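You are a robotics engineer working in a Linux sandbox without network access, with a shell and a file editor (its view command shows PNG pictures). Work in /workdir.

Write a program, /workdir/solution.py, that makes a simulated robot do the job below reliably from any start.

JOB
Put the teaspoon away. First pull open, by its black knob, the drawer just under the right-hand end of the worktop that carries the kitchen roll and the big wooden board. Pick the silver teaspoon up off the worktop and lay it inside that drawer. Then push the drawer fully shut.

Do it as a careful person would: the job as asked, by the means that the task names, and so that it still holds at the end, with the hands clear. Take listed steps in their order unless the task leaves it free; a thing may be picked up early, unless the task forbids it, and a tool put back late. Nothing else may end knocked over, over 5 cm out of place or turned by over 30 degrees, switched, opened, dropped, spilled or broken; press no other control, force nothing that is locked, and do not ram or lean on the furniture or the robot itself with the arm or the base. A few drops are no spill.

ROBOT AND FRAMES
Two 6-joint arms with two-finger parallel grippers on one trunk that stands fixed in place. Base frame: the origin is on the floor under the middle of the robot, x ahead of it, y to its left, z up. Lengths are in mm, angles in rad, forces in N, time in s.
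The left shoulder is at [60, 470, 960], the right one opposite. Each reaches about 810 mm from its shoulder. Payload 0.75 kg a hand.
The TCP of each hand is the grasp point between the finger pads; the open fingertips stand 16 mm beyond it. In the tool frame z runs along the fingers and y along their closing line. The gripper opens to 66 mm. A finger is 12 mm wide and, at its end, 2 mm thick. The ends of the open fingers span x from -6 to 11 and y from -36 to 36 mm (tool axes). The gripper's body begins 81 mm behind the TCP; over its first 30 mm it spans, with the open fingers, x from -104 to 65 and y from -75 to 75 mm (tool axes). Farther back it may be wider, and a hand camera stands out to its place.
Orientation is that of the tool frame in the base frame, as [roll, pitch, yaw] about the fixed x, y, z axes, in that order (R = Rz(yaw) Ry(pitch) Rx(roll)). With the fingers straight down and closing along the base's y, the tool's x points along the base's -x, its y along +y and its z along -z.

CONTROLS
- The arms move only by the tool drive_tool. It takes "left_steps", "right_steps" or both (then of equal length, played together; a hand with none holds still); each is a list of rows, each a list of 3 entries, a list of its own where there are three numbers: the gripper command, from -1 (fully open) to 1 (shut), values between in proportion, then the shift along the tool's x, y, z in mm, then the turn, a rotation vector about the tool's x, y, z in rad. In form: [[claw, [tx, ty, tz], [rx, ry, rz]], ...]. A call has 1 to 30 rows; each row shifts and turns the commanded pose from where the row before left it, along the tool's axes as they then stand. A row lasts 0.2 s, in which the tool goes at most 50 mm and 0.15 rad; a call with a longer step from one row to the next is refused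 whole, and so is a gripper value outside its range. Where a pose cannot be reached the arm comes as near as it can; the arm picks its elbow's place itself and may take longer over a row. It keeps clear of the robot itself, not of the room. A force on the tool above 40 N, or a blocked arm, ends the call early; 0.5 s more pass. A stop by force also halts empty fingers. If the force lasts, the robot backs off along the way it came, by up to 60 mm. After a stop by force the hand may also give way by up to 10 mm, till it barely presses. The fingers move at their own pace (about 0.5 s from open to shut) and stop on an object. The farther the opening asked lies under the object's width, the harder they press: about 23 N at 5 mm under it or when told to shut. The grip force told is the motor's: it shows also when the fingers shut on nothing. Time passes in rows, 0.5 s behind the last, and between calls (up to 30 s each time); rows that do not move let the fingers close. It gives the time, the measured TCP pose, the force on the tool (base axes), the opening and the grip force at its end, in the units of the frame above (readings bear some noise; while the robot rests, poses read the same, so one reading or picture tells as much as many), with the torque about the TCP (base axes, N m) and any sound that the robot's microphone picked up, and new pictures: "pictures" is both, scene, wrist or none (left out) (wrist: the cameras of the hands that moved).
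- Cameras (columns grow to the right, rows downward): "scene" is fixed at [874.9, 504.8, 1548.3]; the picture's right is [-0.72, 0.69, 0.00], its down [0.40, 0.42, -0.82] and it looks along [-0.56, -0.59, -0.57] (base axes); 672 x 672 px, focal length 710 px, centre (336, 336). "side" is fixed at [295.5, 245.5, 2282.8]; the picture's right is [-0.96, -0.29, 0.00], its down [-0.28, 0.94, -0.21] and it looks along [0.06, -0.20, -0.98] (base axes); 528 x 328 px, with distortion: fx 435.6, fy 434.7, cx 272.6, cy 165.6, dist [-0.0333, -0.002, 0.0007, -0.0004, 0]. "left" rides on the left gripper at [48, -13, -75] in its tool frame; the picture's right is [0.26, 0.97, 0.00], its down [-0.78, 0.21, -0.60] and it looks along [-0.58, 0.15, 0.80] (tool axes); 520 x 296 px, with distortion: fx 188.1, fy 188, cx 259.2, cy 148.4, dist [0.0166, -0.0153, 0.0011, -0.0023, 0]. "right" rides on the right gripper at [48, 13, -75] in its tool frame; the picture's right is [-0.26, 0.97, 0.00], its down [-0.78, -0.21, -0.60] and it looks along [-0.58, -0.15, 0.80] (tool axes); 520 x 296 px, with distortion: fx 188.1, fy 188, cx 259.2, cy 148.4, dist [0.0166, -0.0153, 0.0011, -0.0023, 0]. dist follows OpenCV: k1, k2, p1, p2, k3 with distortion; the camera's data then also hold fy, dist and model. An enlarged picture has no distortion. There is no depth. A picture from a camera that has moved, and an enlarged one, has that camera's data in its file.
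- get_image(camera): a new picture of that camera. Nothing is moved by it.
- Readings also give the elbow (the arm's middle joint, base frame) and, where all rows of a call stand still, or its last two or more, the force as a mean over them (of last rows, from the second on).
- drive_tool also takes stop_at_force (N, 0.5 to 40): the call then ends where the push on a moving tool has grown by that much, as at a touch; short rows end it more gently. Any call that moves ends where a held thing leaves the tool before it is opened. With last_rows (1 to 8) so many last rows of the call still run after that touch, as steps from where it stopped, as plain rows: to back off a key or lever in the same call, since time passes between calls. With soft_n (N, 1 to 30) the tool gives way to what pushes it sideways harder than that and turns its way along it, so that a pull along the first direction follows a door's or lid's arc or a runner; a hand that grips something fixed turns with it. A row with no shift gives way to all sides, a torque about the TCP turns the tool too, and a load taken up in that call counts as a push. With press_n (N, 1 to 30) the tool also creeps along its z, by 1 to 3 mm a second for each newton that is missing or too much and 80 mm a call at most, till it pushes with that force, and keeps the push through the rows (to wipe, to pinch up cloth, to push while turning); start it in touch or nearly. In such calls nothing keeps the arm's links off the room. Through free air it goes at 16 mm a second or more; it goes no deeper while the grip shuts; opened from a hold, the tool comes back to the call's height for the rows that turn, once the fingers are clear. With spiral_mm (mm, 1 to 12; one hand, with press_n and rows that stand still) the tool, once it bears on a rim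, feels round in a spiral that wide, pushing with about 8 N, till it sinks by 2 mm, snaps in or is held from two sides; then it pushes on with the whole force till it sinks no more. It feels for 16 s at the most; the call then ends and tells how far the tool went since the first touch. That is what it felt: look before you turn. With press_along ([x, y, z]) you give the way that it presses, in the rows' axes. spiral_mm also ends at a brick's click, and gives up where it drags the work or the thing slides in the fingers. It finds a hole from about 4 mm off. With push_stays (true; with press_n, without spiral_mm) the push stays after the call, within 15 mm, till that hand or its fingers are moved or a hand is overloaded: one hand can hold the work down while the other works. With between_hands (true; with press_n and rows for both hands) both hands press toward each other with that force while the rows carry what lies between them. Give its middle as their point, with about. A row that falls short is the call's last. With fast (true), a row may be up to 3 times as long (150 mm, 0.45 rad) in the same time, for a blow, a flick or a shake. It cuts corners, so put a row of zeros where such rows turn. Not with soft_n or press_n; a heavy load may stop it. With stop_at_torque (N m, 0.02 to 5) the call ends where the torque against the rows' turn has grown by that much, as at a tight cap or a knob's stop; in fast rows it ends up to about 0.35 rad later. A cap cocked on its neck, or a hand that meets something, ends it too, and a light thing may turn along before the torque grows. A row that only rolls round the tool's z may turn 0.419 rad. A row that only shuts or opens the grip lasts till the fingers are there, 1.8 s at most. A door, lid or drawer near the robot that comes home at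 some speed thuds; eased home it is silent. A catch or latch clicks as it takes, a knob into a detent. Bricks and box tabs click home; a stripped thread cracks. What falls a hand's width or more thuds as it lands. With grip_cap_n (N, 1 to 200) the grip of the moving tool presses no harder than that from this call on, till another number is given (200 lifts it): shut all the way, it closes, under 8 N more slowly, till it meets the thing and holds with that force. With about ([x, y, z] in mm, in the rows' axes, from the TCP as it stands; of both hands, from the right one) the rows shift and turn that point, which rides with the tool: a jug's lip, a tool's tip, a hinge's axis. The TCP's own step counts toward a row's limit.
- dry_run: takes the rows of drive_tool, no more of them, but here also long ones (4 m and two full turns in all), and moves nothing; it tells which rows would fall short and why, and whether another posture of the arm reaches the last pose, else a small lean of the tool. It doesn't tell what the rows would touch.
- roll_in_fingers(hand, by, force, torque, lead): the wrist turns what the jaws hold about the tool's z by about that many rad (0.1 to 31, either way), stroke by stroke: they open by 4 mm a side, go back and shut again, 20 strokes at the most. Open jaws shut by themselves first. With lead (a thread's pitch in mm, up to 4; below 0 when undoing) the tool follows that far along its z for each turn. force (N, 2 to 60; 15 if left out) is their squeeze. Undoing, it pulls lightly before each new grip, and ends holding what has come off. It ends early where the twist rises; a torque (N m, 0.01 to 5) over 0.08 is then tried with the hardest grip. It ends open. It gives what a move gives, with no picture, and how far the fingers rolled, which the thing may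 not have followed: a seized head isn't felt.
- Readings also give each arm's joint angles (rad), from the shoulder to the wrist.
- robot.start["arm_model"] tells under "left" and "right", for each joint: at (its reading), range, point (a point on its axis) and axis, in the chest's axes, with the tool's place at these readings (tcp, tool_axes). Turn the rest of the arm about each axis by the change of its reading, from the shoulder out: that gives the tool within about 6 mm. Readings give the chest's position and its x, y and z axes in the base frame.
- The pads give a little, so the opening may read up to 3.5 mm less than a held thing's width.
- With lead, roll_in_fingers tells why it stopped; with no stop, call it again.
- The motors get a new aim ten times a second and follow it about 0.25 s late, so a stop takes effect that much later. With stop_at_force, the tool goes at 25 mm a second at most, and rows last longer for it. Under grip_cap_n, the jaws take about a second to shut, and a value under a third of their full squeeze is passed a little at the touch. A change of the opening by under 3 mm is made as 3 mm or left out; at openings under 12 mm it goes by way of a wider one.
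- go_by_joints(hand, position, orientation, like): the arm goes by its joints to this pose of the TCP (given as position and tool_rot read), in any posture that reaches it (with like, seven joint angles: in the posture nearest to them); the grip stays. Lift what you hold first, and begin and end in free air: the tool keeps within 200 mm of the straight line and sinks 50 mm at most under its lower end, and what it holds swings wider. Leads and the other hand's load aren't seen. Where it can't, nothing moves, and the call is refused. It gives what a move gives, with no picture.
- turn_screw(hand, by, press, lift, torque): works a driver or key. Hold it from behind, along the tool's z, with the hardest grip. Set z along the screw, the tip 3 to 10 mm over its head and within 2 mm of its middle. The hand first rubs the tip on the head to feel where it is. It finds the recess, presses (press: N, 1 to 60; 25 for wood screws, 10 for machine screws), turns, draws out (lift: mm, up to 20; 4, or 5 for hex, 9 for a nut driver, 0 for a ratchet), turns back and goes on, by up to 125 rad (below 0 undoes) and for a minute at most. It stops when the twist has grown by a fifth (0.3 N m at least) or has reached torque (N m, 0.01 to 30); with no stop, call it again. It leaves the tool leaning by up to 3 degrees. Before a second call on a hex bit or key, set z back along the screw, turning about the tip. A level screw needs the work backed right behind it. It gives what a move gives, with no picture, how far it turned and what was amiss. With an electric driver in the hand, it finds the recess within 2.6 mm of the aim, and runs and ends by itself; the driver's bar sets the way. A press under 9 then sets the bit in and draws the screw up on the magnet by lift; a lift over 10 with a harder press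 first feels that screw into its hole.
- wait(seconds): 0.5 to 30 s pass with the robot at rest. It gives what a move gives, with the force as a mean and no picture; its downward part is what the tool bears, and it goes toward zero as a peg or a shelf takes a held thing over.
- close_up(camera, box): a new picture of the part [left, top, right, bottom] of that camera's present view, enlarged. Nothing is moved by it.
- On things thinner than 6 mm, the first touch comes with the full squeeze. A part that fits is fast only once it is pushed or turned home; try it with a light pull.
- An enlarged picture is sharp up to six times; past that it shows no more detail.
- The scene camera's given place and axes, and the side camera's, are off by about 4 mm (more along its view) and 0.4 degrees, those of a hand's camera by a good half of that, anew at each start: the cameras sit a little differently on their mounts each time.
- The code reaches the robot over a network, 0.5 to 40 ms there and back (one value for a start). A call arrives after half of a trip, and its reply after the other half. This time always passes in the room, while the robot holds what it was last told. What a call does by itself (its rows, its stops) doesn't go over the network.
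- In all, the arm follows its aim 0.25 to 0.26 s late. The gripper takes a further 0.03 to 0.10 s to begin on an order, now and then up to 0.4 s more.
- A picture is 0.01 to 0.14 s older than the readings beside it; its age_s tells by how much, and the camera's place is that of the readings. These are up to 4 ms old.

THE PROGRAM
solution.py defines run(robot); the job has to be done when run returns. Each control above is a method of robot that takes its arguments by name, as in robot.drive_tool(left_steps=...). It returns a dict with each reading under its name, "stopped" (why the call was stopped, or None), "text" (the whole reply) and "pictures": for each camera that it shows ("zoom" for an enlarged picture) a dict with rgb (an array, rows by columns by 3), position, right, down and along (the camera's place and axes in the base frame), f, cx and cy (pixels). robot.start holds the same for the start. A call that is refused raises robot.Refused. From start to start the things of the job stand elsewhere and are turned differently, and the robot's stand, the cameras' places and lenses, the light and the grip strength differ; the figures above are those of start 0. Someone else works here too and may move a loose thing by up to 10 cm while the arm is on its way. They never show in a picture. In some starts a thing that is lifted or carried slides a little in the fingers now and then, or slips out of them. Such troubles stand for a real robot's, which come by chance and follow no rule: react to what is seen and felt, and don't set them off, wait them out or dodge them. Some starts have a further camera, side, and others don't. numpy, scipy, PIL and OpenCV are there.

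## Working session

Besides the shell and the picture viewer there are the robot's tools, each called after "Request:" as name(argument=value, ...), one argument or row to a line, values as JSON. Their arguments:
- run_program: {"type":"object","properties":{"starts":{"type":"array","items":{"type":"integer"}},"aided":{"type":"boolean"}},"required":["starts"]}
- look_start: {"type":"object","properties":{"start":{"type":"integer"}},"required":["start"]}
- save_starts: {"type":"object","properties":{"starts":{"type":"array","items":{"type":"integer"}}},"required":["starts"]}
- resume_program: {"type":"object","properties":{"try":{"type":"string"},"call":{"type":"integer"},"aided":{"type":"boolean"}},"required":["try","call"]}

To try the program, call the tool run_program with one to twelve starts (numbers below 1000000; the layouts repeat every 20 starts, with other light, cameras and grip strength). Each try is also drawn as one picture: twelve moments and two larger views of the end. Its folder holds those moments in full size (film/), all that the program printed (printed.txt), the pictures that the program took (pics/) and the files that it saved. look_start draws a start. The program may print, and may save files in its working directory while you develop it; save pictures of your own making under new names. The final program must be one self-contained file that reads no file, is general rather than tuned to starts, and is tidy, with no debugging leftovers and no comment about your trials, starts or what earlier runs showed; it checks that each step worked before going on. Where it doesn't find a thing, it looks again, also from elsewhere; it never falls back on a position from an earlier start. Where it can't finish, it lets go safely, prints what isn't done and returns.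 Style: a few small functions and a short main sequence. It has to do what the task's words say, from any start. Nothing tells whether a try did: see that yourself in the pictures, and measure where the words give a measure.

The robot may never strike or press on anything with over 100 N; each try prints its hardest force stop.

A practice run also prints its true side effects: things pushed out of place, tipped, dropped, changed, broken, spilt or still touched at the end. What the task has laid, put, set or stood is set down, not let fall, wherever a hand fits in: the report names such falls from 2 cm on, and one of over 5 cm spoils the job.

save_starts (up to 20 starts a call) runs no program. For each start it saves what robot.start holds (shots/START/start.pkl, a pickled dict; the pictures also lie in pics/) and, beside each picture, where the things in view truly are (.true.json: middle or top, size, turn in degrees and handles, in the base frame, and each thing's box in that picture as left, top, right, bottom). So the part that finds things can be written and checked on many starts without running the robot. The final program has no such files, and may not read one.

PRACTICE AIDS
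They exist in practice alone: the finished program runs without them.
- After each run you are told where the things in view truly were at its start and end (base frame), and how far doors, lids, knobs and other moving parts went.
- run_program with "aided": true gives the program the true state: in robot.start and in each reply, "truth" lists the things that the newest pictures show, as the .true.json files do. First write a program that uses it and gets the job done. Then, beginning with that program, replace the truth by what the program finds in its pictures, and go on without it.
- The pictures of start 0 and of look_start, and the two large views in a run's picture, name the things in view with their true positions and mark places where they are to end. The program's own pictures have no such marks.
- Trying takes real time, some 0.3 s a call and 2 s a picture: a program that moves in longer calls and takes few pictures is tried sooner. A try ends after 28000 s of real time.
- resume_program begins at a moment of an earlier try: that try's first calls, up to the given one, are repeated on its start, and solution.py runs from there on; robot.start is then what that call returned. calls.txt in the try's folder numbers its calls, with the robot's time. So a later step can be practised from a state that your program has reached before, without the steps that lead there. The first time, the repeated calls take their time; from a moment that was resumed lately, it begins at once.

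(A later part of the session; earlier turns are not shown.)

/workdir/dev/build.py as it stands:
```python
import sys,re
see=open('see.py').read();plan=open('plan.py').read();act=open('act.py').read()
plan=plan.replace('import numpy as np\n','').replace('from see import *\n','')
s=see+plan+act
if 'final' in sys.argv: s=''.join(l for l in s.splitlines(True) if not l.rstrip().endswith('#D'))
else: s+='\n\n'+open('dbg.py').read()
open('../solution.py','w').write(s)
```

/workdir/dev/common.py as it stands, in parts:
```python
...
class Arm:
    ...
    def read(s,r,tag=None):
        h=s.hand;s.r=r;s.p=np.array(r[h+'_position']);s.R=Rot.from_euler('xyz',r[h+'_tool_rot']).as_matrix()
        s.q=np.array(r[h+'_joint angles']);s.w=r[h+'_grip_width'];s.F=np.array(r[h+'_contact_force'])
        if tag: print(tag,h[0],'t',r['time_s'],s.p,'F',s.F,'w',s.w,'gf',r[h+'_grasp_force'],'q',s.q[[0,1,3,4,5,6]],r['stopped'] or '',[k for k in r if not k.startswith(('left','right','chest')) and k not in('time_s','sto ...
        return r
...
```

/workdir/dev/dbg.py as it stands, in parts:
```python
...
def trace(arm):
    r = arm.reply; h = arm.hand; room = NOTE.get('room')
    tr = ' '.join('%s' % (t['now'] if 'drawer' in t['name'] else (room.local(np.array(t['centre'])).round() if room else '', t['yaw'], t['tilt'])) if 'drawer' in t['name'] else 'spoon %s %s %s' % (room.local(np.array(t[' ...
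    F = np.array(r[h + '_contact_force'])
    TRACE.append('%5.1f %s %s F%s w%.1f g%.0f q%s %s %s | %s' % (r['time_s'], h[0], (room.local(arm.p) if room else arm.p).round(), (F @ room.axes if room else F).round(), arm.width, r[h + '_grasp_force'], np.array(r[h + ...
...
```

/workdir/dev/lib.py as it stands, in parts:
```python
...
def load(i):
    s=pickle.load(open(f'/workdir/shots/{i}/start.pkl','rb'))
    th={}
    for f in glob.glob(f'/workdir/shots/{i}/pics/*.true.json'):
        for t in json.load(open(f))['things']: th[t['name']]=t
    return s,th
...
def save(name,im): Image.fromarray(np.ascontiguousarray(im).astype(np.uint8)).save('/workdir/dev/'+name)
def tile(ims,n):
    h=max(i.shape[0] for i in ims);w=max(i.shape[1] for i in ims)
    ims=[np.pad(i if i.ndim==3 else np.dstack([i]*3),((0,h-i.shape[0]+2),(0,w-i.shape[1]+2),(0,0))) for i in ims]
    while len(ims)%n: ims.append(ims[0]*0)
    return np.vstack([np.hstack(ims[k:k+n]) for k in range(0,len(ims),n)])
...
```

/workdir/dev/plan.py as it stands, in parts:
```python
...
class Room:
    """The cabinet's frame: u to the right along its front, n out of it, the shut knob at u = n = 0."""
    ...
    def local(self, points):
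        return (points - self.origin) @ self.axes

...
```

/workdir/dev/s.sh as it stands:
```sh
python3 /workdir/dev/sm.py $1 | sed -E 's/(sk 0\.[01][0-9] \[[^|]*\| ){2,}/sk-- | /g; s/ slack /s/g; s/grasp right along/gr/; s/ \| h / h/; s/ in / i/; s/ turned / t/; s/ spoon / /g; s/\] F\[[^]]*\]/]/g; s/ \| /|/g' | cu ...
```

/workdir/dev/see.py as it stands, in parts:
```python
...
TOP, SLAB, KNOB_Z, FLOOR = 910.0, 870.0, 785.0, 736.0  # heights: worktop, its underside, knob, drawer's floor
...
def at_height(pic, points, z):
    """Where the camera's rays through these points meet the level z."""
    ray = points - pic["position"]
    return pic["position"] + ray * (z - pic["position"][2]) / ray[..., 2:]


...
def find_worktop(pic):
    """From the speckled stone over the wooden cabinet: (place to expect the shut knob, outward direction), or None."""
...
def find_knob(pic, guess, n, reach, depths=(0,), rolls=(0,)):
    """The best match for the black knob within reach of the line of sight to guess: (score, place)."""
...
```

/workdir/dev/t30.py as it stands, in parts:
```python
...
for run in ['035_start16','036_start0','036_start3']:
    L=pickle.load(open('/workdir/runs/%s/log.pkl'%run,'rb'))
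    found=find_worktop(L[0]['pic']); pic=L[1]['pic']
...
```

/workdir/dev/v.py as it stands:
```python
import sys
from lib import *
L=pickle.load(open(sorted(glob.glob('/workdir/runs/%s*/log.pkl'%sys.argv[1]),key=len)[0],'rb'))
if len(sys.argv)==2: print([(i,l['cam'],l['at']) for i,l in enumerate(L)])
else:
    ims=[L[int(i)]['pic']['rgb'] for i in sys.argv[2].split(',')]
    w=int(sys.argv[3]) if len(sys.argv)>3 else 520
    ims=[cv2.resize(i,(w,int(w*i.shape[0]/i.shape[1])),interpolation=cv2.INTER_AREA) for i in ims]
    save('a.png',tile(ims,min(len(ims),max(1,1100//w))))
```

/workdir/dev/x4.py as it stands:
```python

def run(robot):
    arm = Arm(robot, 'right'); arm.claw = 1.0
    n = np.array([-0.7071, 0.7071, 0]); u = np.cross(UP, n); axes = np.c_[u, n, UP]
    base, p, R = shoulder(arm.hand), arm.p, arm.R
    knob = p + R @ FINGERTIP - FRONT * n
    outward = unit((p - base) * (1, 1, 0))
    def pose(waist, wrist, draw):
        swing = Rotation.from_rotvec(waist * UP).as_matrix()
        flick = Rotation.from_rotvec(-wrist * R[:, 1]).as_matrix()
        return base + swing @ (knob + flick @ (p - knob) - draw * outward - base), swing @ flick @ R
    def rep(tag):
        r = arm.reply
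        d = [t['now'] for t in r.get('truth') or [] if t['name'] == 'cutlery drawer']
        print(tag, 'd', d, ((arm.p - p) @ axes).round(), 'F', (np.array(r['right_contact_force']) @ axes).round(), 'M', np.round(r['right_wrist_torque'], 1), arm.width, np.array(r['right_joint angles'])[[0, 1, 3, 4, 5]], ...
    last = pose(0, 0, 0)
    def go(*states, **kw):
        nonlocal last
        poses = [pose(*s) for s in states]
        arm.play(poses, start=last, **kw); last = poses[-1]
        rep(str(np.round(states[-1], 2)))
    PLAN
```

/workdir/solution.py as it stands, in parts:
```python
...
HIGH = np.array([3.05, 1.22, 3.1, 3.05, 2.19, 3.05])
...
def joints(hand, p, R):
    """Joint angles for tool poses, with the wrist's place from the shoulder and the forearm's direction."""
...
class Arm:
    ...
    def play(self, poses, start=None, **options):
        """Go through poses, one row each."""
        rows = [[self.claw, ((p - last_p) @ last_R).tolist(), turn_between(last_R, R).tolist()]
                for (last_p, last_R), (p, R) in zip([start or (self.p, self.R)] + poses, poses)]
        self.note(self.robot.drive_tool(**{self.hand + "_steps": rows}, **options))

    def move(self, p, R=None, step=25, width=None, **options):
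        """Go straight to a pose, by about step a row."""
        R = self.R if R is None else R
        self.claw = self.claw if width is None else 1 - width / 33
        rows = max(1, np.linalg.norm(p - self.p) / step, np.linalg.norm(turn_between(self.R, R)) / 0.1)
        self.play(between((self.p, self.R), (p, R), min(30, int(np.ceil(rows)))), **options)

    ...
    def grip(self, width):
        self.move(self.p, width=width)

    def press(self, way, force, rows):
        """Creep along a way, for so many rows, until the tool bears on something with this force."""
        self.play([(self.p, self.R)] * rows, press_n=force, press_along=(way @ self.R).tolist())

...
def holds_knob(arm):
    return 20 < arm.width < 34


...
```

Request:
run_program(
  starts=[43,46,47,50,53,55,57,59],
  aided=true,
)

```text
start 43: the program ran to its end; ended at 183 s after 120 calls; force stops 1, the hardest at 40 N; side effects: none; picture: runs/048_start43/film.png
truly, at the start (base frame, mm): cutlery drawer middle [710.0, -165.0, 763.0], slid to 0.0 (shut 0.0, open 410.0); teaspoon middle [628.0, -199.0, 917.0], turned -14.0 degrees; magnetic planner middle [-75.0, -882.0, 1070.0], turned 135.0 degrees
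truly, at the end (base frame, mm): cutlery drawer middle [710.0, -165.0, 763.0], slid to 0.1 (shut 0.0, open 410.0); teaspoon middle [615.0, -157.0, 743.0], turned 50.0 degrees; magnetic planner middle [-75.0, -882.0, 1070.0], turned 135.0 degrees
truly, parts that move: cutlery drawer slides from 0 (shut) to 410 (open) mm: 0 at the start, 0 to 284.9 on the way, 0.1 at the end; cereal cupboard door turns from 0 (shut) to 100 (open) degrees: 0 at the start, 0 to 0 on the way, 0 at the end; utensil drawer slides from 0 (shut) to 410 (open) mm: 0 at the start, 0 to 0 on the way, 0 at the end
Not done: shutting the drawer (I cannot see the drawer fully shut).

start 46: the program ran to its end; ended at 315 s after 172 calls; force stops 0; side effects: none; picture: runs/048_start46/film.png
truly, at the start (base frame, mm): cutlery drawer middle [710.0, -236.0, 763.0], slid to 0.0 (shut 0.0, open 410.0); teaspoon middle [607.0, -93.0, 917.0], turned 160.0 degrees
truly, at the end (base frame, mm): cutlery drawer middle [710.0, -236.0, 763.0], slid to 0.0 (shut 0.0, open 410.0); teaspoon middle [609.0, -86.0, 917.0], turned 163.0 degrees; magnetic planner middle [-76.0, -952.0, 1070.0], turned 135.0 degrees
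truly, parts that move: cutlery drawer slides from 0 (shut) to 410 (open) mm: 0 at the start, 0 to 276.1 on the way, 0 at the end; cereal cupboard door turns from 0 (shut) to 100 (open) degrees: 0 at the start, 0 to 0 on the way, 0 at the end
The spoon left the fingers over the drawer and is not on the worktop, but I cannot see it in the drawer.

start 47: the program ran to its end; ended at 282 s after 144 calls; force stops 0; side effects: none; picture: runs/048_start47/film.png
truly, at the start (base frame, mm): cutlery drawer middle [781.0, -377.0, 763.0], slid to 0.0 (shut 0.0, open 410.0); teaspoon middle [679.0, -245.0, 917.0], turned 170.0 degrees
truly, at the end (base frame, mm): cutlery drawer middle [781.0, -377.0, 763.0], slid to 0.0 (shut 0.0, open 410.0); teaspoon middle [675.0, -385.0, 743.0], turned -134.0 degrees; toddler beaker middle [556.0, -457.0, 953.0], turned -135.0 degrees
truly, parts that move: cutlery drawer slides from 0 (shut) to 410 (open) mm: 0 at the start, 0 to 260.8 on the way, 0 at the end; cereal cupboard door turns from 0 (shut) to 100 (open) degrees: 0 at the start, 0 to 0 on the way, 0 at the end

start 50: the program ran to its end; ended at 224 s after 111 calls; force stops 0; side effects: none; picture: runs/048_start50/film.png
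truly, at the start (base frame, mm): cutlery drawer middle [710.0, -236.0, 763.0], slid to 0.0 (shut 0.0, open 410.0); teaspoon middle [553.0, -175.0, 917.0], turned -75.0 degrees; magnetic planner middle [-76.0, -952.0, 1070.0], turned 135.0 degrees
truly, at the end (base frame, mm): cutlery drawer middle [710.0, -236.0, 763.0], slid to -0.0 (shut 0.0, open 410.0); teaspoon middle [618.0, -251.0, 743.0], turned 24.0 degrees; magnetic planner middle [-76.0, -952.0, 1070.0], turned 135.0 degrees
truly, parts that move: cutlery drawer slides from 0 (shut) to 410 (open) mm: 0 at the start, 0 to 275 on the way, -0 at the end; cereal cupboard door turns from 0 (shut) to 100 (open) degrees: 0 at the start, 0 to 0 on the way, 0 at the end; utensil drawer slides from 0 (shut) to 410 (open) mm: 0 at the start, 0 to 0 on the way, 0 at the end

start 53: the program ran to its end; ended at 332 s after 208 calls; force stops 12, the hardest at 61 N; side effects: none; picture: runs/048_start53/film.png
truly, at the start (base frame, mm): cutlery drawer middle [710.0, -236.0, 763.0], slid to 0.0 (shut 0.0, open 410.0); teaspoon middle [679.0, -269.0, 917.0], turned -90.0 degrees; magnetic planner middle [-76.0, -952.0, 1070.0], turned 135.0 degrees
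truly, at the end (base frame, mm): cutlery drawer middle [710.0, -236.0, 763.0], slid to 0.0 (shut 0.0, open 410.0); teaspoon middle [679.0, -269.0, 917.0], turned -90.0 degrees; magnetic planner middle [-76.0, -952.0, 1070.0], turned 135.0 degrees
truly, parts that move: cutlery drawer slides from 0 (shut) to 410 (open) mm: 0 at the start, 0 to 1.4 on the way, 0 at the end; cereal cupboard door turns from 0 (shut) to 100 (open) degrees: 0 at the start, 0 to 0 on the way, 0 at the end
Not done: opening the drawer, laying the spoon in the drawer, shutting the drawer (the drawer did not open far enough).

start 55: the program ran to its end; ended at 220 s after 110 calls; force stops 0; side effects: none; picture: runs/048_start55/film.png
truly, at the start (base frame, mm): cutlery drawer middle [710.0, -307.0, 763.0], slid to 0.0 (shut 0.0, open 410.0); teaspoon middle [617.0, -185.0, 917.0], turned 139.0 degrees; toddler beaker middle [570.0, -420.0, 953.0], turned -135.0 degrees
truly, at the end (base frame, mm): cutlery drawer middle [710.0, -307.0, 763.0], slid to 0.0 (shut 0.0, open 410.0); teaspoon middle [634.0, -291.0, 743.0], turned -146.0 degrees; far1 drawer top [761.0, -358.0, 736.0], turned -135.0 degrees
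truly, parts that move: cutlery drawer slides from 0 (shut) to 410 (open) mm: 0 at the start, 0 to 277.7 on the way, 0 at the end; cereal cupboard door turns from 0 (shut) to 100 (open) degrees: 0 at the start, 0 to 0 on the way, 0 at the end; utensil drawer slides from 0 (shut) to 410 (open) mm: 0 at the start, 0 to 0 on the way, 0 at the end

start 57: the program ran to its end; ended at 190 s after 95 calls; force stops 0; side effects: none; picture: runs/048_start57/film.png
truly, at the start (base frame, mm): cutlery drawer middle [710.0, -236.0, 763.0], slid to 0.0 (shut 0.0, open 410.0); teaspoon middle [672.0, -230.0, 917.0], turned -31.0 degrees; magnetic planner middle [-76.0, -952.0, 1070.0], turned 135.0 degrees
truly, at the end (base frame, mm): cutlery drawer middle [710.0, -236.0, 763.0], slid to 0.1 (shut 0.0, open 410.0); teaspoon middle [657.0, -226.0, 743.0], turned 29.0 degrees; far1 drawer top [761.0, -287.0, 736.0], turned -135.0 degrees; magnetic planner middle [-76.0, -952.0, 1070.0], turned 135.0 degrees
truly, parts that move: cutlery drawer slides from 0 (shut) to 410 (open) mm: 0 at the start, 0 to 274.7 on the way, 0.1 at the end; cereal cupboard door turns from 0 (shut) to 100 (open) degrees: 0 at the start, 0 to 0 on the way, 0 at the end; utensil drawer slides from 0 (shut) to 410 (open) mm: 0 at the start, 0 to 0 on the way, 0 at the end

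start 59: the program ran to its end; ended at 233 s after 119 calls; force stops 1, the hardest at 40 N; side effects: none; picture: runs/048_start59/film.png
truly, at the start (base frame, mm): cutlery drawer middle [710.0, -236.0, 763.0], slid to 0.0 (shut 0.0, open 410.0); teaspoon middle [598.0, -81.0, 917.0], turned 28.0 degrees; toddler beaker middle [593.0, -326.0, 953.0], turned -135.0 degrees
truly, at the end (base frame, mm): cutlery drawer middle [710.0, -236.0, 763.0], slid to 0.1 (shut 0.0, open 410.0); teaspoon middle [618.0, -257.0, 743.0], turned 43.0 degrees; far1 drawer top [761.0, -287.0, 736.0], turned -135.0 degrees
truly, parts that move: cutlery drawer slides from 0 (shut) to 410 (open) mm: 0 at the start, 0 to 275.3 on the way, 0.1 at the end; cereal cupboard door turns from 0 (shut) to 100 (open) degrees: 0 at the start, 0 to 0 on the way, 0 at the end; utensil drawer slides from 0 (shut) to 410 (open) mm: 0 at the start, 0 to 0 on the way, 0 at the end
```

```bash
cd /workdir/dev && ./s.sh 048_start43 1500;  ./s.sh 048_start46 1500; ./s.sh 048_start53 1100; ./s.sh 048_start47 1200; for s in 50 55 57 59; do grep -h "^## \(left\|right\|side\|scene\) spoon" ../runs/048_start$s/trace.txt | tr '\n' ' ' | sed -E 's/ +/ /g; s/## //g'; echo; done
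```

```text
048_start43 sk 0.20 [-1.6 -21.7/0.0|sk 0.20 [-10.6 -10.7/0.0|sk 0.22 [2 5.9/0.0|sk 0.21 [-8.5 17.4/0.0|sk 0.29 [3.7 0.1/0.0|left 0->285s27 [33 15]|hk 40 28 39 39 41|w28.1 [-6.1 0.9 14.8]|lean -0.20 -0.1/0.6|!F 40 N|tug 12 10.2/10.9|follow 51.5/51.8|pull 283.8/283.7|sk 0.24 [0.1 281.9/284.4|sk 0.25 [-0.1 281.9/284.4|sk 0.23 [-0.1 281.8/284.4|sk 0.56 [21.6 218.7/284.4|sk 0.46 [19.8 217.7/284.4|sk 0.22 [-10.5 170.5/284.4|sk--|sk 0.20 [6.5 -1.3/284.4|sk 0.23 [12.5 -9.9/284.4|right 0.54 [92 -192] 344.0|side 0.63 [88 -197] 348.0|scene 0.63 [82 -178] 344.0|gr -12s7 [24 -45 0 -1 24]|hs 0.54 [-1 -17.5 0 ] -4.0 |hs 0.55 [2 -1 0] 2.0 |down [3.4 -1.4 8.8] w32.0 [ 83 -193 917.] -14.0 0|lay u 80 turn 180s47 h120 i40 t2s5 rot 1.1|touch [-0.1 -0.7 5.2] w6.1 [ 61 136 743.] 50.0 4|drawer 0.45 [-19 204] 320.0|left 284->0s21 [24 21]|home 15 True/0.1|sk 0.19 [-5 -22.8/0.1|sk 0.20 [-5 -22.8/0.1|sk--|sk 0.22 [-11.8 167.1/0.1|sk 0.61 [19.9 215.8/0.1|sk 0.57 [20 216.1/0.1|sk 0.21 [-24 306.1/0.1|sk 0.22 [-29.2 328.4/0.1 
048_start46 sk 0.36 [4.1 1.2/0.0|right 0->127s20 [-39 18]|hk 26 31 37 39|w25.2 [2.2 -0.5 5.8]|lean -0.20 27.5/25.2|pull 124.0/122.7|sk 0.39 [0.9 122.7/123.0|left 123->285s31 [33 15]|hk 44 38 42 44|w26.7 [-5.1 0.3 5.8]|pull 279.0/275.6|sk 0.45 [2 274.9/276.1|right 0.28 [175 -326] 216.0|side 0.57 [-23 -50] 160.0|scene 0.68 [-31 -38] 160.0|gr 0s31 [36 -30 20 4 -36]|hs 0.45 [-13 -26.5 0 ] -2.0 |hs 0.40 [5 -7 0] -6.0 |down [6.6 -1.1 7.5] w32.1 [-26 -41 917.] 160.0 3|drawer 0.00 0 0|scene 0.70 [-37 -36] 160.0|grasp right along 10s30 [48 -45 10 0 -48]|hs 0.33 [-40 -17.5 0 ] -4.0 |drawer 0.00 0 0|right 0.23 [204 -327] 220.0|side 0.43 [-31 -46] 164.0|grasp right along 0s32 [36 -30 20 0 -36]|hs 0.39 [-13 -17.5 0 ] -8.0 |hs 0.31 [5 -7 0] -2.0 |drawer 0.00 0 0|scene 0.70 [-37 -36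] 160.0|grasp right along 10s30 [48 -45 10 0 -48]|hs 0.30 [-31 -32.5 0 ] -12.0 |drawer 0.00 0 0|right 0.23 [175 -326] 216.0|scene 0.71 [-37 -36] 160.0|grasp right along 10s30 [48 -45 10 0 -48]|hs 0.30 [-29.5 -32.5 0 ] -12.0 |drawer 0.00 0 0|left 275->61s23 [30 21]|sk 0.37 [0 65.8/65.3|right 66->0s21 [-24 21]|home 15 False/32.2|home 15 True/-0.0|sk 0.36 [-0 -0/0.0 
048_start53 sk 0.53 [3.9 -0.3/0.0|right 0->127s20 [-39 18]|hk 43 27 37 41 41 39|w25.5 [1.8 -5.2 7.6]|lean -0.14 1.2/1.3|!F 49 N|tug 12 4.7/0.5|hk 31 33 43 42 41|w25.9 [0.1 -5.4 7.7]|lean -0.15 1.1/1.3|!F 61 N|tug 18 3.1/0.6|hk 31 33 43 43 43|w25.5 [-0.4 -5.9 6.8]|lean -0.14 1.2/1.4|!F 49 N|tug 24 3.4/0.4|hk 31 33 42 43 41|w25.5 [1.5 -5.9 8.3]|lean -0.13 0.6/1.2|!F 54 N|tug 24 3.1/0.1|sk 0.53 [0 0/0.1|left 0->285s2 [18 30]|hk 14 14 13 14 13 14 13 13|sk 0.53 [0 0/0.1|right 0->127s20 [-39 18]|hk 43 23 31 40|w25.9 [-1.2 -6 9.8]|lean -0.15 0.7/1.3|!F 52 N|tug 12 2.1/0.5|hk 33 33 40|w25.2 [3.1 -5.5 4.1]|lean -0.13 1.8/1.3|!F 43 N|tug 18 5.6/0.3|hk 29 33 42 41|w25.9 [-1.2 -6.5 9.5]|lean -0.15 1.2/1.3|!F 48 N|tug 24 3.4/0.6|hk 32 33 42 44 43|w25.5 [-0.6 -6.9 7.8]|lean -0.14 1.6/1.3|!F 56 N|tug 24 3.8/0.2|sk 0.53 [0.3 0.5/0.2|left 1->285s2 [18 33]|hk 12 13 13 13 12 12 13 13|sk 0.53 [0 0.5/0.2|right 1->127s20 [-39 18]|hk 44 33 40 42 44|w25.5 [-0.2 -6.6 8.6]|lean -0.14 1.7/1.4|!F 50 N|tug 12 4.4/0.4|hk 31 32 43 41 42|w25.9 [-0.9 -6.3 8.8]|lean -0.14 1.3/1.3|!F 53 N|tug 18 3.5/0.6|hk 32 32 41 44
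048_start47 sk 0.47 [-1.6 0/0.0|right 0->285s18 [-27 21]|hk 51 41 45|w26.9 [4.5 -1.8 6.2]|lean -0.20 10.2/9.9|!the held thing left the tool; the commanded pose is now the|tug 12 62.1/12.0|hk 40 39 45 45|w27.2 [-1.7 -1.8 2.6]|lean -0.20 17.5/22.4|!the held thing left the tool; the commanded pose is now the|tug 18 69.9/24.1|hk 43 41 44|w26.9 [3 -1.8 7.5]|lean -0.20 25.1/43.1|!the held thing left the tool; the commanded pose is now the|pull 61.9/67.0|sk 0.57 [0.5 66.2/67.0|right 66->285s24 [-33 21]|hk 52 38 43|w26.6 [1.9 -1.3 6.2]|pull 261.5/260.7|sk 0.47 [-0 261.5/260.8|right 0.21 [39 -305] 184.0|side 0.62 [-24 -54] 172.0|scene 0.62 [-25 -51] 172.0|gr 0s33 [36 -30 0 -1 -36]|hs 0.71 [-11.5 -23.5 0 ] -6.0 |hs 0.14 [17 -1 0] 12.0 |drawer 0.00 0 0|scene 0.57 [47 -77] 152.0|grasp right along 0s29 [21 -30 0 5 -20]|hs 0.71 [-4 -7 0] 0.0 |hs 0.73 [0.5 0.5 0 ] -2.0 |down [2.3 -1.9 8.2] w32.2 [ 56 -75 917.] 151.0 0|lay u 80 turn 0s36 h55 i0 t2s29 rot 1.3|touch [-1.2 -0 3.1] w5.6 [ 86 117 743.] -134.0 4|drawer 0.71 [81 117] 224.0|right 262->58s17 [-9 36]|sk 0.56 [0 63.1/63.3|right 63->0s22 [-33 15]|home 15 True/-0.0|sk 0.46 [0 0/0.0 
right spoon 0.39 [ 66. -118.] 288.0 side spoon 0.68 [ 73. -144.] 288.0 scene spoon 0.59 [ 76. -139.] 284.0 
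right spoon 0.22 [ -59. -287.] 348.0 side spoon 0.68 [-19. -58.] 140.0 scene spoon 0.52 [-21. -60.] 140.0 
right spoon 0.53 [ 32. -193.] 328.0 side spoon 0.60 [ 29. -191.] 328.0 scene spoon 0.78 [ 22. -180.] 328.0 
right spoon 0.22 [ -78. -220.] 164.0 side spoon 0.66 [-25. -32.] 28.0 scene spoon 0.65 [-31. -23.] 28.0 
```

```bash
cd /workdir/dev && python3 v.py 048_start43 | cut -c1-420; python3 v.py 048_start43 0,1,9,18 400
```

```text
[(0, 'scene', 7), (1, 'scene', 7), (2, 'side', 8), (3, 'scene', 8), (4, 'scene', 11), (5, 'scene', 11), (6, 'side', 12), (7, 'scene', 12), (8, 'scene', 17), (9, 'scene', 17), (10, 'left', 23), (11, 'left', 25), (12, 'left', 27), (13, 'left', 29), (14, 'left', 31), (15, 'scene', 47), (16, 'scene', 48), (17, 'scene', 49), (18, 'scene', 50), (19, 'scene', 51), (20, 'scene', 52), (21, 'scene', 53), (22, 'scene', 54), (23
```

View /workdir/dev/a.png

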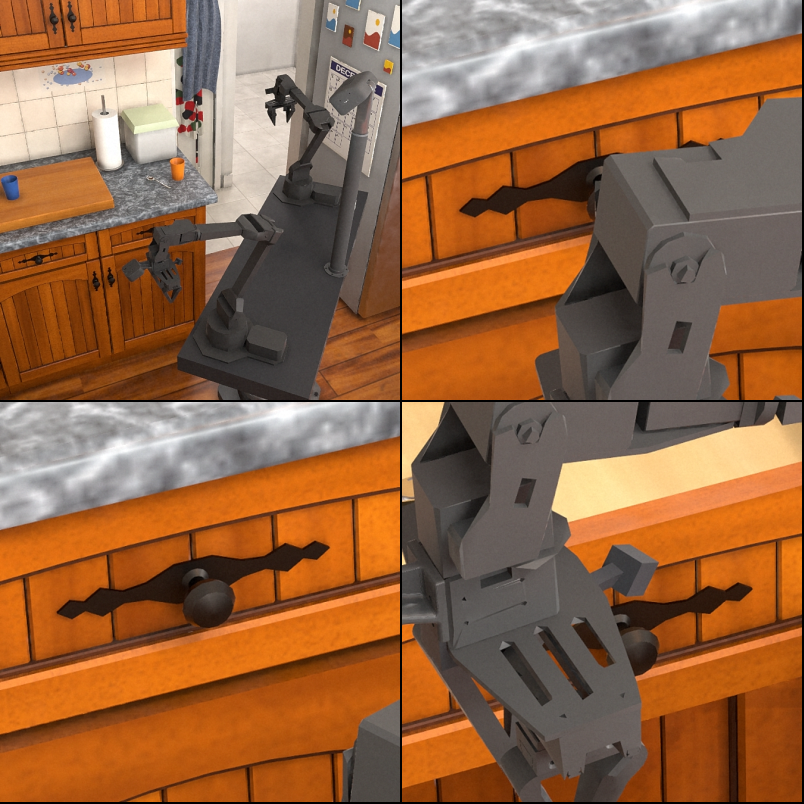

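```bash
cd /workdir/dev && python3 - <<'E'
import pickle,glob,numpy as np,re
np.set_printoptions(precision=0,suppress=True)
P={}
for f in glob.glob('/workdir/shots/*/start.pkl'):
    s=int(f.split('/')[-2]); d=pickle.load(open(f,'rb')); P[s]=(d['pictures']['scene']['position'],'side' in d['pictures'])
for f in glob.glob('/workdir/runs/04[6-8]*/log.pkl'):
    s=int(re.search(r'start(\d+)',f).group(1)); L=pickle.load(open(f,'rb')); P[s]=(L[0]['pic']['position'],None)
print(' '.join('%d:%s'%(s,np.round(np.array(P[s][0])/10).astype(int).tolist()) for s in sorted(P,key=lambda s:(s%20,s))).replace(', ',','))
print(sum(bool(v[1]) for v in P.values()))
E
```

```text
0:[87,50,155] 20:[51,75,163] 1:[67,45,171] 21:[40,80,155] 2:[67,78,214] 22:[76,61,181] 3:[13,65,160] 23:[74,70,202] 43:[-34,166,218] 4:[44,-83,159] 24:[23,-72,165] 5:[71,41,175] 25:[64,64,153] 6:[34,66,155] 26:[31,65,157] 46:[33,66,155] 7:[114,50,158] 27:[62,36,174] 47:[88,37,163] 8:[80,83,205] 28:[75,61,151] 9:[23,66,148] 29:[46,103,184] 10:[50,69,204] 30:[57,69,203] 50:[56,61,161] 11:[75,58,153] 31:[69,72,164] 12:[60,78,162] 32:[12,76,194] 13:[58,76,166] 33:[88,63,171] 53:[74,63,148] 14:[82,49,183] 34:[93,60,166] 15:[73,65,197] 35:[89,57,172] 55:[109,58,159] 16:[38,62,159] 36:[75,50,185] 17:[91,49,156] 37:[84,78,208] 57:[34,39,184] 18:[59,70,172] 38:[30,56,185] 58:[79,53,172] 19:[37,79,196] 39:[34,57,168] 59:[37,81,157]
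33
```

```bash
cd /workdir/dev && cat > t31.py <<'E'
from lib import *
from plan import *
import re, see
from multiprocessing import Pool
def one(d):
    out=[]
    try: L=pickle.load(open(d+'/log.pkl','rb')); T=open(d+'/trace.txt').read().split('\n')
    except Exception: return out
    room=None
    for i,l in enumerate(L):
        if l['cam'] not in('scene','side'): continue
        pic=l['pic']
        if room is None and l['cam'] in ('scene','side') and i+1<len(L) and pic['f']<1200:
            found=find_worktop(pic); continue
        nxt=L[i+1]['at'] if i+1<len(L) else -1
        k=l['at']
        if k>=len(T) or not T[k].startswith('## scene knob') or pic['f']<1200 or nxt==k: continue
        n=found[1]
        c=np.array(pic['rgb'].shape[1::-1])/2
        ray=pic['along']+np.array(pic['right'])*(c[0]-pic['cx'])/pic['f']+np.array(pic['down'])*(c[1]-pic['cy'])/pic['f']
        guess=at_height(pic,pic['position']+ray,KNOB_Z)
        op=[float(m.group(1)) for t in T[:k] for m in [re.search(r'\| (-?\d+\.\d) ',t)] if m][-1]
        res=[]
        for depths in ((0,),(0,0.01)):
            s,pl=find_knob(pic,guess,n,25,depths); res.append((s,at_height(pic,pl,KNOB_Z)))
        if room is None and res[0][0]>0.25: room=Room(res[0][1],n)
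        r=room or Room(found[0],n)
        out.append((d.split('/')[-1],i,op,[(s,r.local(p)[:2]-(0,op)) for s,p in res], r.local(guess)[1]-op))
    return out
ds=sorted(glob.glob('/workdir/runs/03[1-6]*')+glob.glob('/workdir/runs/04[5-8]*'))
R=[x for o in Pool(8).map(one,ds) for x in o]
pickle.dump(R,open('sk.pkl','wb'))
for m in (0,1):
    pos=[(r[3][m][0],np.abs(r[3][m][1]).max(),r[0],r[1]) for r in R if abs(r[4])<22]
    neg=[(r[3][m][0],r[0],r[1]) for r in R if np.abs(r[3][m][1]).max()>12]
    print(m,len(pos),'low pos',[(round(float(s),2),int(e),d[4:],i) for s,e,d,i in sorted(pos)[:14]])
    print('  err',np.percentile([e for s,e,*_ in pos if s>0.25],[50,90,99]).round(1),'high neg',[(round(float(s),2),d[4:],i) for s,d,i in sorted(neg)[::-1][:10]])
E
time python3 t31.py
```

```text
0 211 low pos [(0.16, 27, 'start5', 11), (0.16, 28, 'start5', 12), (0.2, 21, 'start43', 1), (0.2, 22, 'start43', 44), (0.2, 10, 'start43', 3), (0.2, 22, 'start43', 45), (0.21, 15, 'start43', 5), (0.23, 18, 'start43', 7), (0.24, 2, 'start43', 15), (0.25, 1, 'start43', 16), (0.29, 1, 'start7', 5), (0.29, 0, 'start43', 9), (0.3, 3, 'start17', 9), (0.33, 0, 'start9', 1)]
  err [0.5 1.7 3.3] high neg [(0.58, 'start43', 50), (0.57, 'start43', 51), (0.57, 'start43', 18), (0.36, 'start43', 19), (0.23, 'start43', 24), (0.23, 'start43', 7), (0.22, 'start43', 53), (0.22, 'start43', 49), (0.22, 'start43', 20), (0.22, 'start43', 23)]
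1 211 low pos [(0.11, 1, 'start7', 5), (0.13, 2, 'start55', 12), (0.15, 12, 'start43', 7), (0.17, 7, 'start7', 20), (0.17, 7, 'start7', 1), (0.19, 0, 'start40', 114), (0.19, 1, 'start40', 61), (0.19, 0, 'start40', 1), (0.19, 1, 'start5', 39), (0.19, 1, 'start5', 41), (0.19, 0, 'start0', 1), (0.19, 0, 'start0', 21), (0.19, 0, 'start40', 101), (0.19, 12, 'start55', 1)]
  err [1.  2.  7.2] high neg [(0.44, 'start43', 3), (0.21, 'start5', 12), (0.21, 'start17', 9), (0.21, 'start5', 11), (0.19, 'start55', 30), (0.19, 'start55', 1), (0.17, 'start5', 20), (0.15, 'start43', 7), (0.15, 'start43', 23), (0.15, 'start43', 24)]
real	0m12.790s
user	0m18.249s
sys	0m5.009s
```

```bash
cd /workdir/dev && python3 - <<'E'
from lib import *
import cv2
ims=[];dk=[]
for run,i in (('032_start7',5),('034_start17',9),('032_start9',1),('048_start43',9),('032_start5',11),('048_start46',1)):
    p=pickle.load(open('/workdir/runs/%s/log.pkl'%run,'rb'))[i]['pic']['rgb']
    h=p.shape[0]; p=cv2.resize(p[h//4:3*h//4,h//4:3*h//4],(180,180),interpolation=cv2.INTER_AREA)
    r=(p[...,0].astype(float)-p[...,2]).clip(0); d=1/(1+(r/(0.3*np.percentile(r,75)+1))**2)
    ims.append(p); dk.append(np.repeat(np.uint8(d*255)[...,None],3,-1))
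save('a.png',tile(ims+dk,6))
E
```

```text
(no output)
```

View /workdir/dev/a.png

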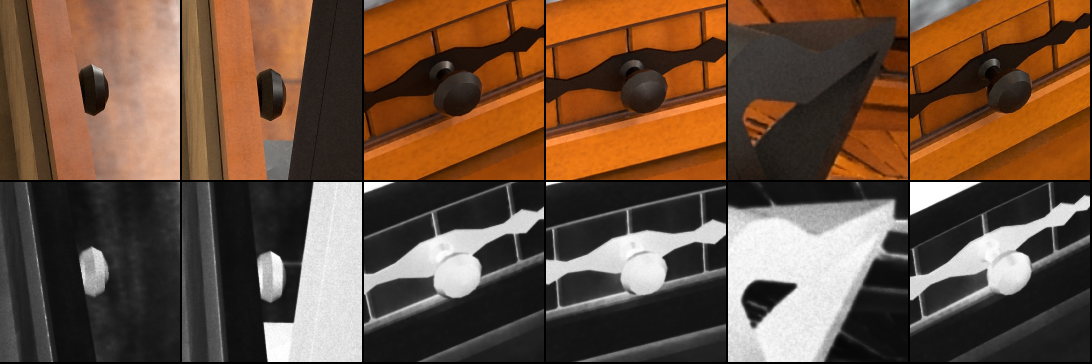

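```bash
cd /workdir/dev && grep -m1 -B12 -A5 "^## down" ../runs/048_start46/trace.txt | sed -E 's/ +/ /g; s/\. / /g' | cut -c1-150; python3 - <<'E'
from lib import *
L=pickle.load(open('/workdir/runs/048_start46/log.pkl','rb'))
idx=[i for i,l in enumerate(L) if l['cam']=='right']; print(idx)
E
```

```text
## grasp right along 0 slack 31 lean,aside,skew,tilt,pitch [ 36 -30 20 4 -36.]
107.4 r [ 487 -65 1107.] F[ 4 3 -5.] w54.3 g0 q[ 0 -0.51 1.89 0 1.77 -0 ] | 276.1 spoon [-26 -42 917.] 160.0 0
109.1 r [ 54 12 1118.] F[ 22 -0 -10.] w54.3 g0 q[ 0.8 0.39 1.01 -0.43 1.15 0.91] | 276.1 spoon [-26 -42 917.] 160.0 0
110.8 r [ 7 3 1002.] F[28 -0 -8.] w66.0 g0 q[ 0.79 0.65 0.93 -0.44 1.09 0.91] | 276.1 spoon [-26 -42 917.] 160.0 0
111.7 r [ 22 6 968.] F[-29 2 2.] w66.0 g0 q[ 0.79 0.62 1.07 -0.47 1.02 0.97] | 276.1 spoon [-26 -42 917.] 160.0 0
## hand spoon 0.45 [-13 -26.5 0 ] -2.0 tool [-12.8 -22.8 78.1]
112.9 r [ 37 -8 964.] F[-25 -1 2.] w66.0 g0 q[ 0.76 0.55 1.22 -0.48 0.92 0.99] | 276.1 spoon [-26 -42 917.] 160.0 0
## hand spoon 0.40 [ 5 -7 0.] -6.0 tool [-18.7 -10.6 79.4]
114.7 r [ 2 -55 966.] F[27 3 -5.] w32.1 g0 q[ 0.68 0.68 0.99 -0.41 0.94 0.85] | 276.1 spoon [-26 -42 917.] 160.0 0
115.8 r [ 1 -55 950.] F[20 1 -1.] w32.1 g0 q[ 0.68 0.71 0.98 -0.41 0.94 0.85] | 276.1 spoon [-26 -42 917.] 160.0 0
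118.7 r [ -2 -56 932.] F[-0 -0 6.] w32.1 g0 q[ 0.68 0.73 1.02 -0.44 0.87 0.9 ] | 276.1 spoon [-26 -41 917.] 160.0 2
120.4 r [ -2 -56 932.] F[-3 -1 10.] w32.1 g0 q[ 0.68 0.73 1.02 -0.44 0.87 0.9 ] | 276.1 spoon [-26 -41 917.] 160.0 3
## down [ 6.6 -1.1 7.5]
121.3 r [ -1 -56 924.] F[-6 -1 6.] w0.0 g25 q[ 0.68 0.74 1.03 -0.45 0.87 0.91] | 276.1 spoon [-23 -44 917.] 159.0 11
122.0 r [ -1 -56 923.] F[-6 -0 6.] w0.0 g25 q[ 0.68 0.74 1.03 -0.45 0.87 0.91] | 276.1 spoon [-23 -44 917.] 159.0 11
122.9 r [ -1 -56 922.] F[3 2 2.] w30.0 g0 q[ 0.68 0.74 1.03 -0.44 0.87 0.91] | 276.1 spoon [-32 -39 917.] 163.0 22
124.6 r [ 0 -55 954.] F[11 1 -8.] w30.0 g0 q[ 0.68 0.74 0.91 -0.39 1.02 0.83] | 276.1 spoon [-32 -39 917.] 163.0 22
126.7 r [ 23 -52 1125.] F[-1 -1 -6.] w30.0 g0 q[ 0.68 0.46 0.92 -0.39 1.02 0.82] | 276.1 spoon [-32 -39 917.] 163.0 22
[2, 3, 4, 5, 13, 14, 15, 16, 17, 25, 26, 30, 32, 33, 34, 35, 36, 42, 43, 47, 49, 50, 51, 52, 53, 56]
```

```bash
cd /workdir/dev && python3 v.py 048_start46 25,26,30,13 380
```

```text
(no output)
```

View /workdir/dev/a.png

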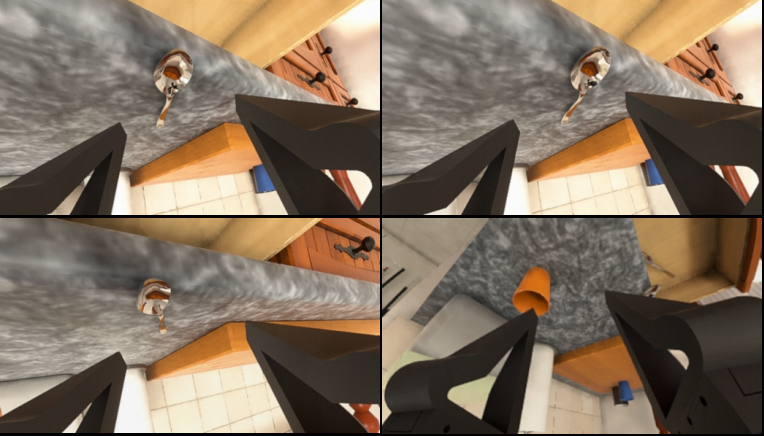

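```bash
cd /workdir/dev && grep -m1 -A9 "^## stroke left" ../runs/048_start53/trace.txt | sed -E 's/ +/ /g; s/\. / /g; s/\| .*//' | cut -c1-150; python3 - <<'E'
from lib import *
L=pickle.load(open('/workdir/runs/048_start53/log.pkl','rb'))
idx=[i for i,l in enumerate(L) if l['cam']=='left']; print(idx[:3])
save('a.png',tile([L[idx[0]]['pic']['rgb'],L[idx[3]]['pic']['rgb']],2))
E
```

```text
## stroke left 0->285 slack 2 [18 30.]
 90.0 l [-189 613 1107.] F[-6 -4 6.] w66.1 g0 q[-0.06 -0.49 1.88 0 1.77 -0 ] 
 92.9 l [ -32 110 1188.] F[ 3 23 -10.] w66.1 g0 q[ 0.69 0.49 0.75 0.43 0.96 -3.04] 
 94.1 l [ -30 104 1174.] F[-1 -8 8.] w53.9 g0 q[ 0.69 0.49 0.81 0.45 0.91 -3.06] 
 94.9 l [ -28 102 1162.] F[-2 -9 7.] w53.9 g0 q[ 0.7 0.49 0.85 0.45 0.88 -3.07] 
## hand knob 0.14 [ 33.8 18.2 832 ] tool [-208.1 -100.1 256.9]
 97.3 l [ -29 102 1160.] F[ -1 -18 8.] w53.9 g0 q[ 0.7 0.49 0.85 0.44 0.88 -3.06] 
## hand knob 0.14 [ 25.2 23.4 845.4] tool [-196.4 -97.5 244.5]
 99.4 l [ -31 103 1157.] F[ -2 -19 4.] w53.9 g0 q[ 0.69 0.49 0.85 0.44 0.88 -3.06] 
## hand knob 0.13 [ 34.6 21.3 840.4] tool [-199 -88.6 252.6]
[24, 25, 26]
```

View /workdir/dev/a.png

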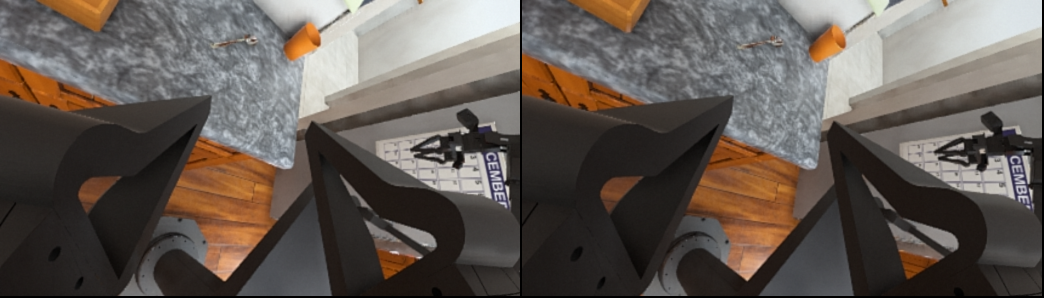

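```bash
cd /workdir/dev && grep -m1 -B1 "^## held" ../runs/048_start53/trace.txt | cut -c1-30; sed -n 14,22p ../runs/048_start53/calls.txt | tr '\n' ' '; cat > plan5.txt <<'E'
    cock = min([w for w in np.arange(-0.2, 0, 0.01) if joints(arm.hand, *pose(0, w, 0))[0][1] < HIGH[1] - 0.015], default=0)
    def truth(): return [t['now'] for t in arm.reply.get('truth') or [] if t['name'] == 'cutlery drawer'][0]
    def attempt(lean, states):
        arm.move(p + 3 * n, R, step=10); arm.grip(45); arm.move(p + 8 * n, R, step=10); arm.move(p + 3 * n, R, step=10); arm.press(-n, 5, 5); arm.grip(0)
        if not holds_knob(arm): return 'nohold'
        poses = [pose(lean*min(1,i/3), cock*i/5, 0) for i in range(1,6)]
        arm.play(poses); last = poses[-1]
        if arm.stopped: return 'leanstop'
        try: arm.play([pose(a, cock + b, c) for a, b, c in states], start=last, fast=True)
        except robot.Refused as e: return 'refused'
        f = re.search(r'at (\d+) N', arm.stopped or '')
        out = '%.0f%s%s%s' % (truth(), 'c' * arm.clicked, '@' + f.group(1) if f else (arm.stopped or '')[34:41], '' if holds_knob(arm) else 'X')
        if truth() > 5:
            arm.move(arm.p + 49 * n, step=50); out += '>%.0f' % truth()
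        return out
    import re
    for v in VARIANTS:
        print(v, [attempt(*v) for _ in range(2)])
E
cat > variants.txt <<'E'
VARIANTS = [(0.085, [(0.28, 0.2, 0)]), (0.085, [(0.28, 0.3, 12)]), (0.085, [(0.28, 0.3, 12), (0.42, 0.4, 12)]), (0.115, [(0.32, 0, 0)]), (0.115, [(0.32, 0.25, 0)]),
  (0.0, [(0.21, 0, 0), (0.41, 0.3, 10)]), (0.05, [(0.25, 0.1, 0), (0.45, 0.3, 0)]), (0.085, [(0.28, 0.3, 30)])]
E
python3 build.py && sed -e '/    PLAN/{r plan5.txt' -e 'd}' x4.py >> ../solution.py && cat variants.txt >> ../solution.py
```

```text
 30.0 r [-16.  13. 791.] F[ 9.
## held 25.5 tool [ 1.8 -5.2  
14 24.1 s drive_tool 15 25.2 s drive_tool 16 26.2 s drive_tool 17 28.9 s drive_tool 18 30.0 s drive_tool 19 31.5 s drive_tool 20 32.7 s drive_tool 21 33.6 s drive_tool 22 34.7 s drive_tool 
```

Request:
resume_program(
  try="036_start40",
  call=17,
  aided=true,
)

```text
start 40: the program ran to its end; ended at 157 s after 129 calls; force stops 15, the hardest at 40 N; side effects: far1 drawer is still touched; picture: runs/049_start40/film.png
truly, at the start (base frame, mm): cutlery drawer middle [745.0, -272.0, 763.0], slid to 0.0 (shut 0.0, open 410.0); teaspoon middle [598.0, -169.0, 917.0], turned 12.0 degrees; magnetic planner middle [-40.0, -988.0, 1070.0], turned 135.0 degrees
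truly, at the end (base frame, mm): cutlery drawer middle [744.0, -270.0, 763.0], slid to 1.4 (shut 0.0, open 410.0); teaspoon middle [598.0, -169.0, 917.0], turned 12.0 degrees; toddler beaker middle [525.0, -355.0, 953.0], turned -135.0 degrees; cereal cupboard door middle [612.0, -138.0, 410.0], turned to 0.0 degrees (shut 0.0, open 100.0)
truly, parts that move: cutlery drawer slides from 0 (shut) to 410 (open) mm: 0 at the start, 0 to 17.9 on the way, 1.4 at the end; cereal cupboard door turns from 0 (shut) to 100 (open) degrees: 0 at the start, 0 to 0 on the way, 0 at the end
(0.085, [(0.28, 0.2, 0)]) ['0@40', '0@40']
(0.085, [(0.28, 0.3, 12)]) ['refused', 'refused']
(0.085, [(0.28, 0.3, 12), (0.42, 0.4, 12)]) ['refused', 'refused']
(0.115, [(0.32, 0, 0)]) ['1@40', '0@40']
(0.115, [(0.32, 0.25, 0)]) ['0c@40', '2@40']
(0.0, [(0.21, 0, 0), (0.41, 0.3, 10)]) ['refused', 'refused']
(0.05, [(0.25, 0.1, 0), (0.45, 0.3, 0)]) ['0c@40', '18@40>2']
(0.085, [(0.28, 0.3, 30)]) ['refused', 'refused']
```

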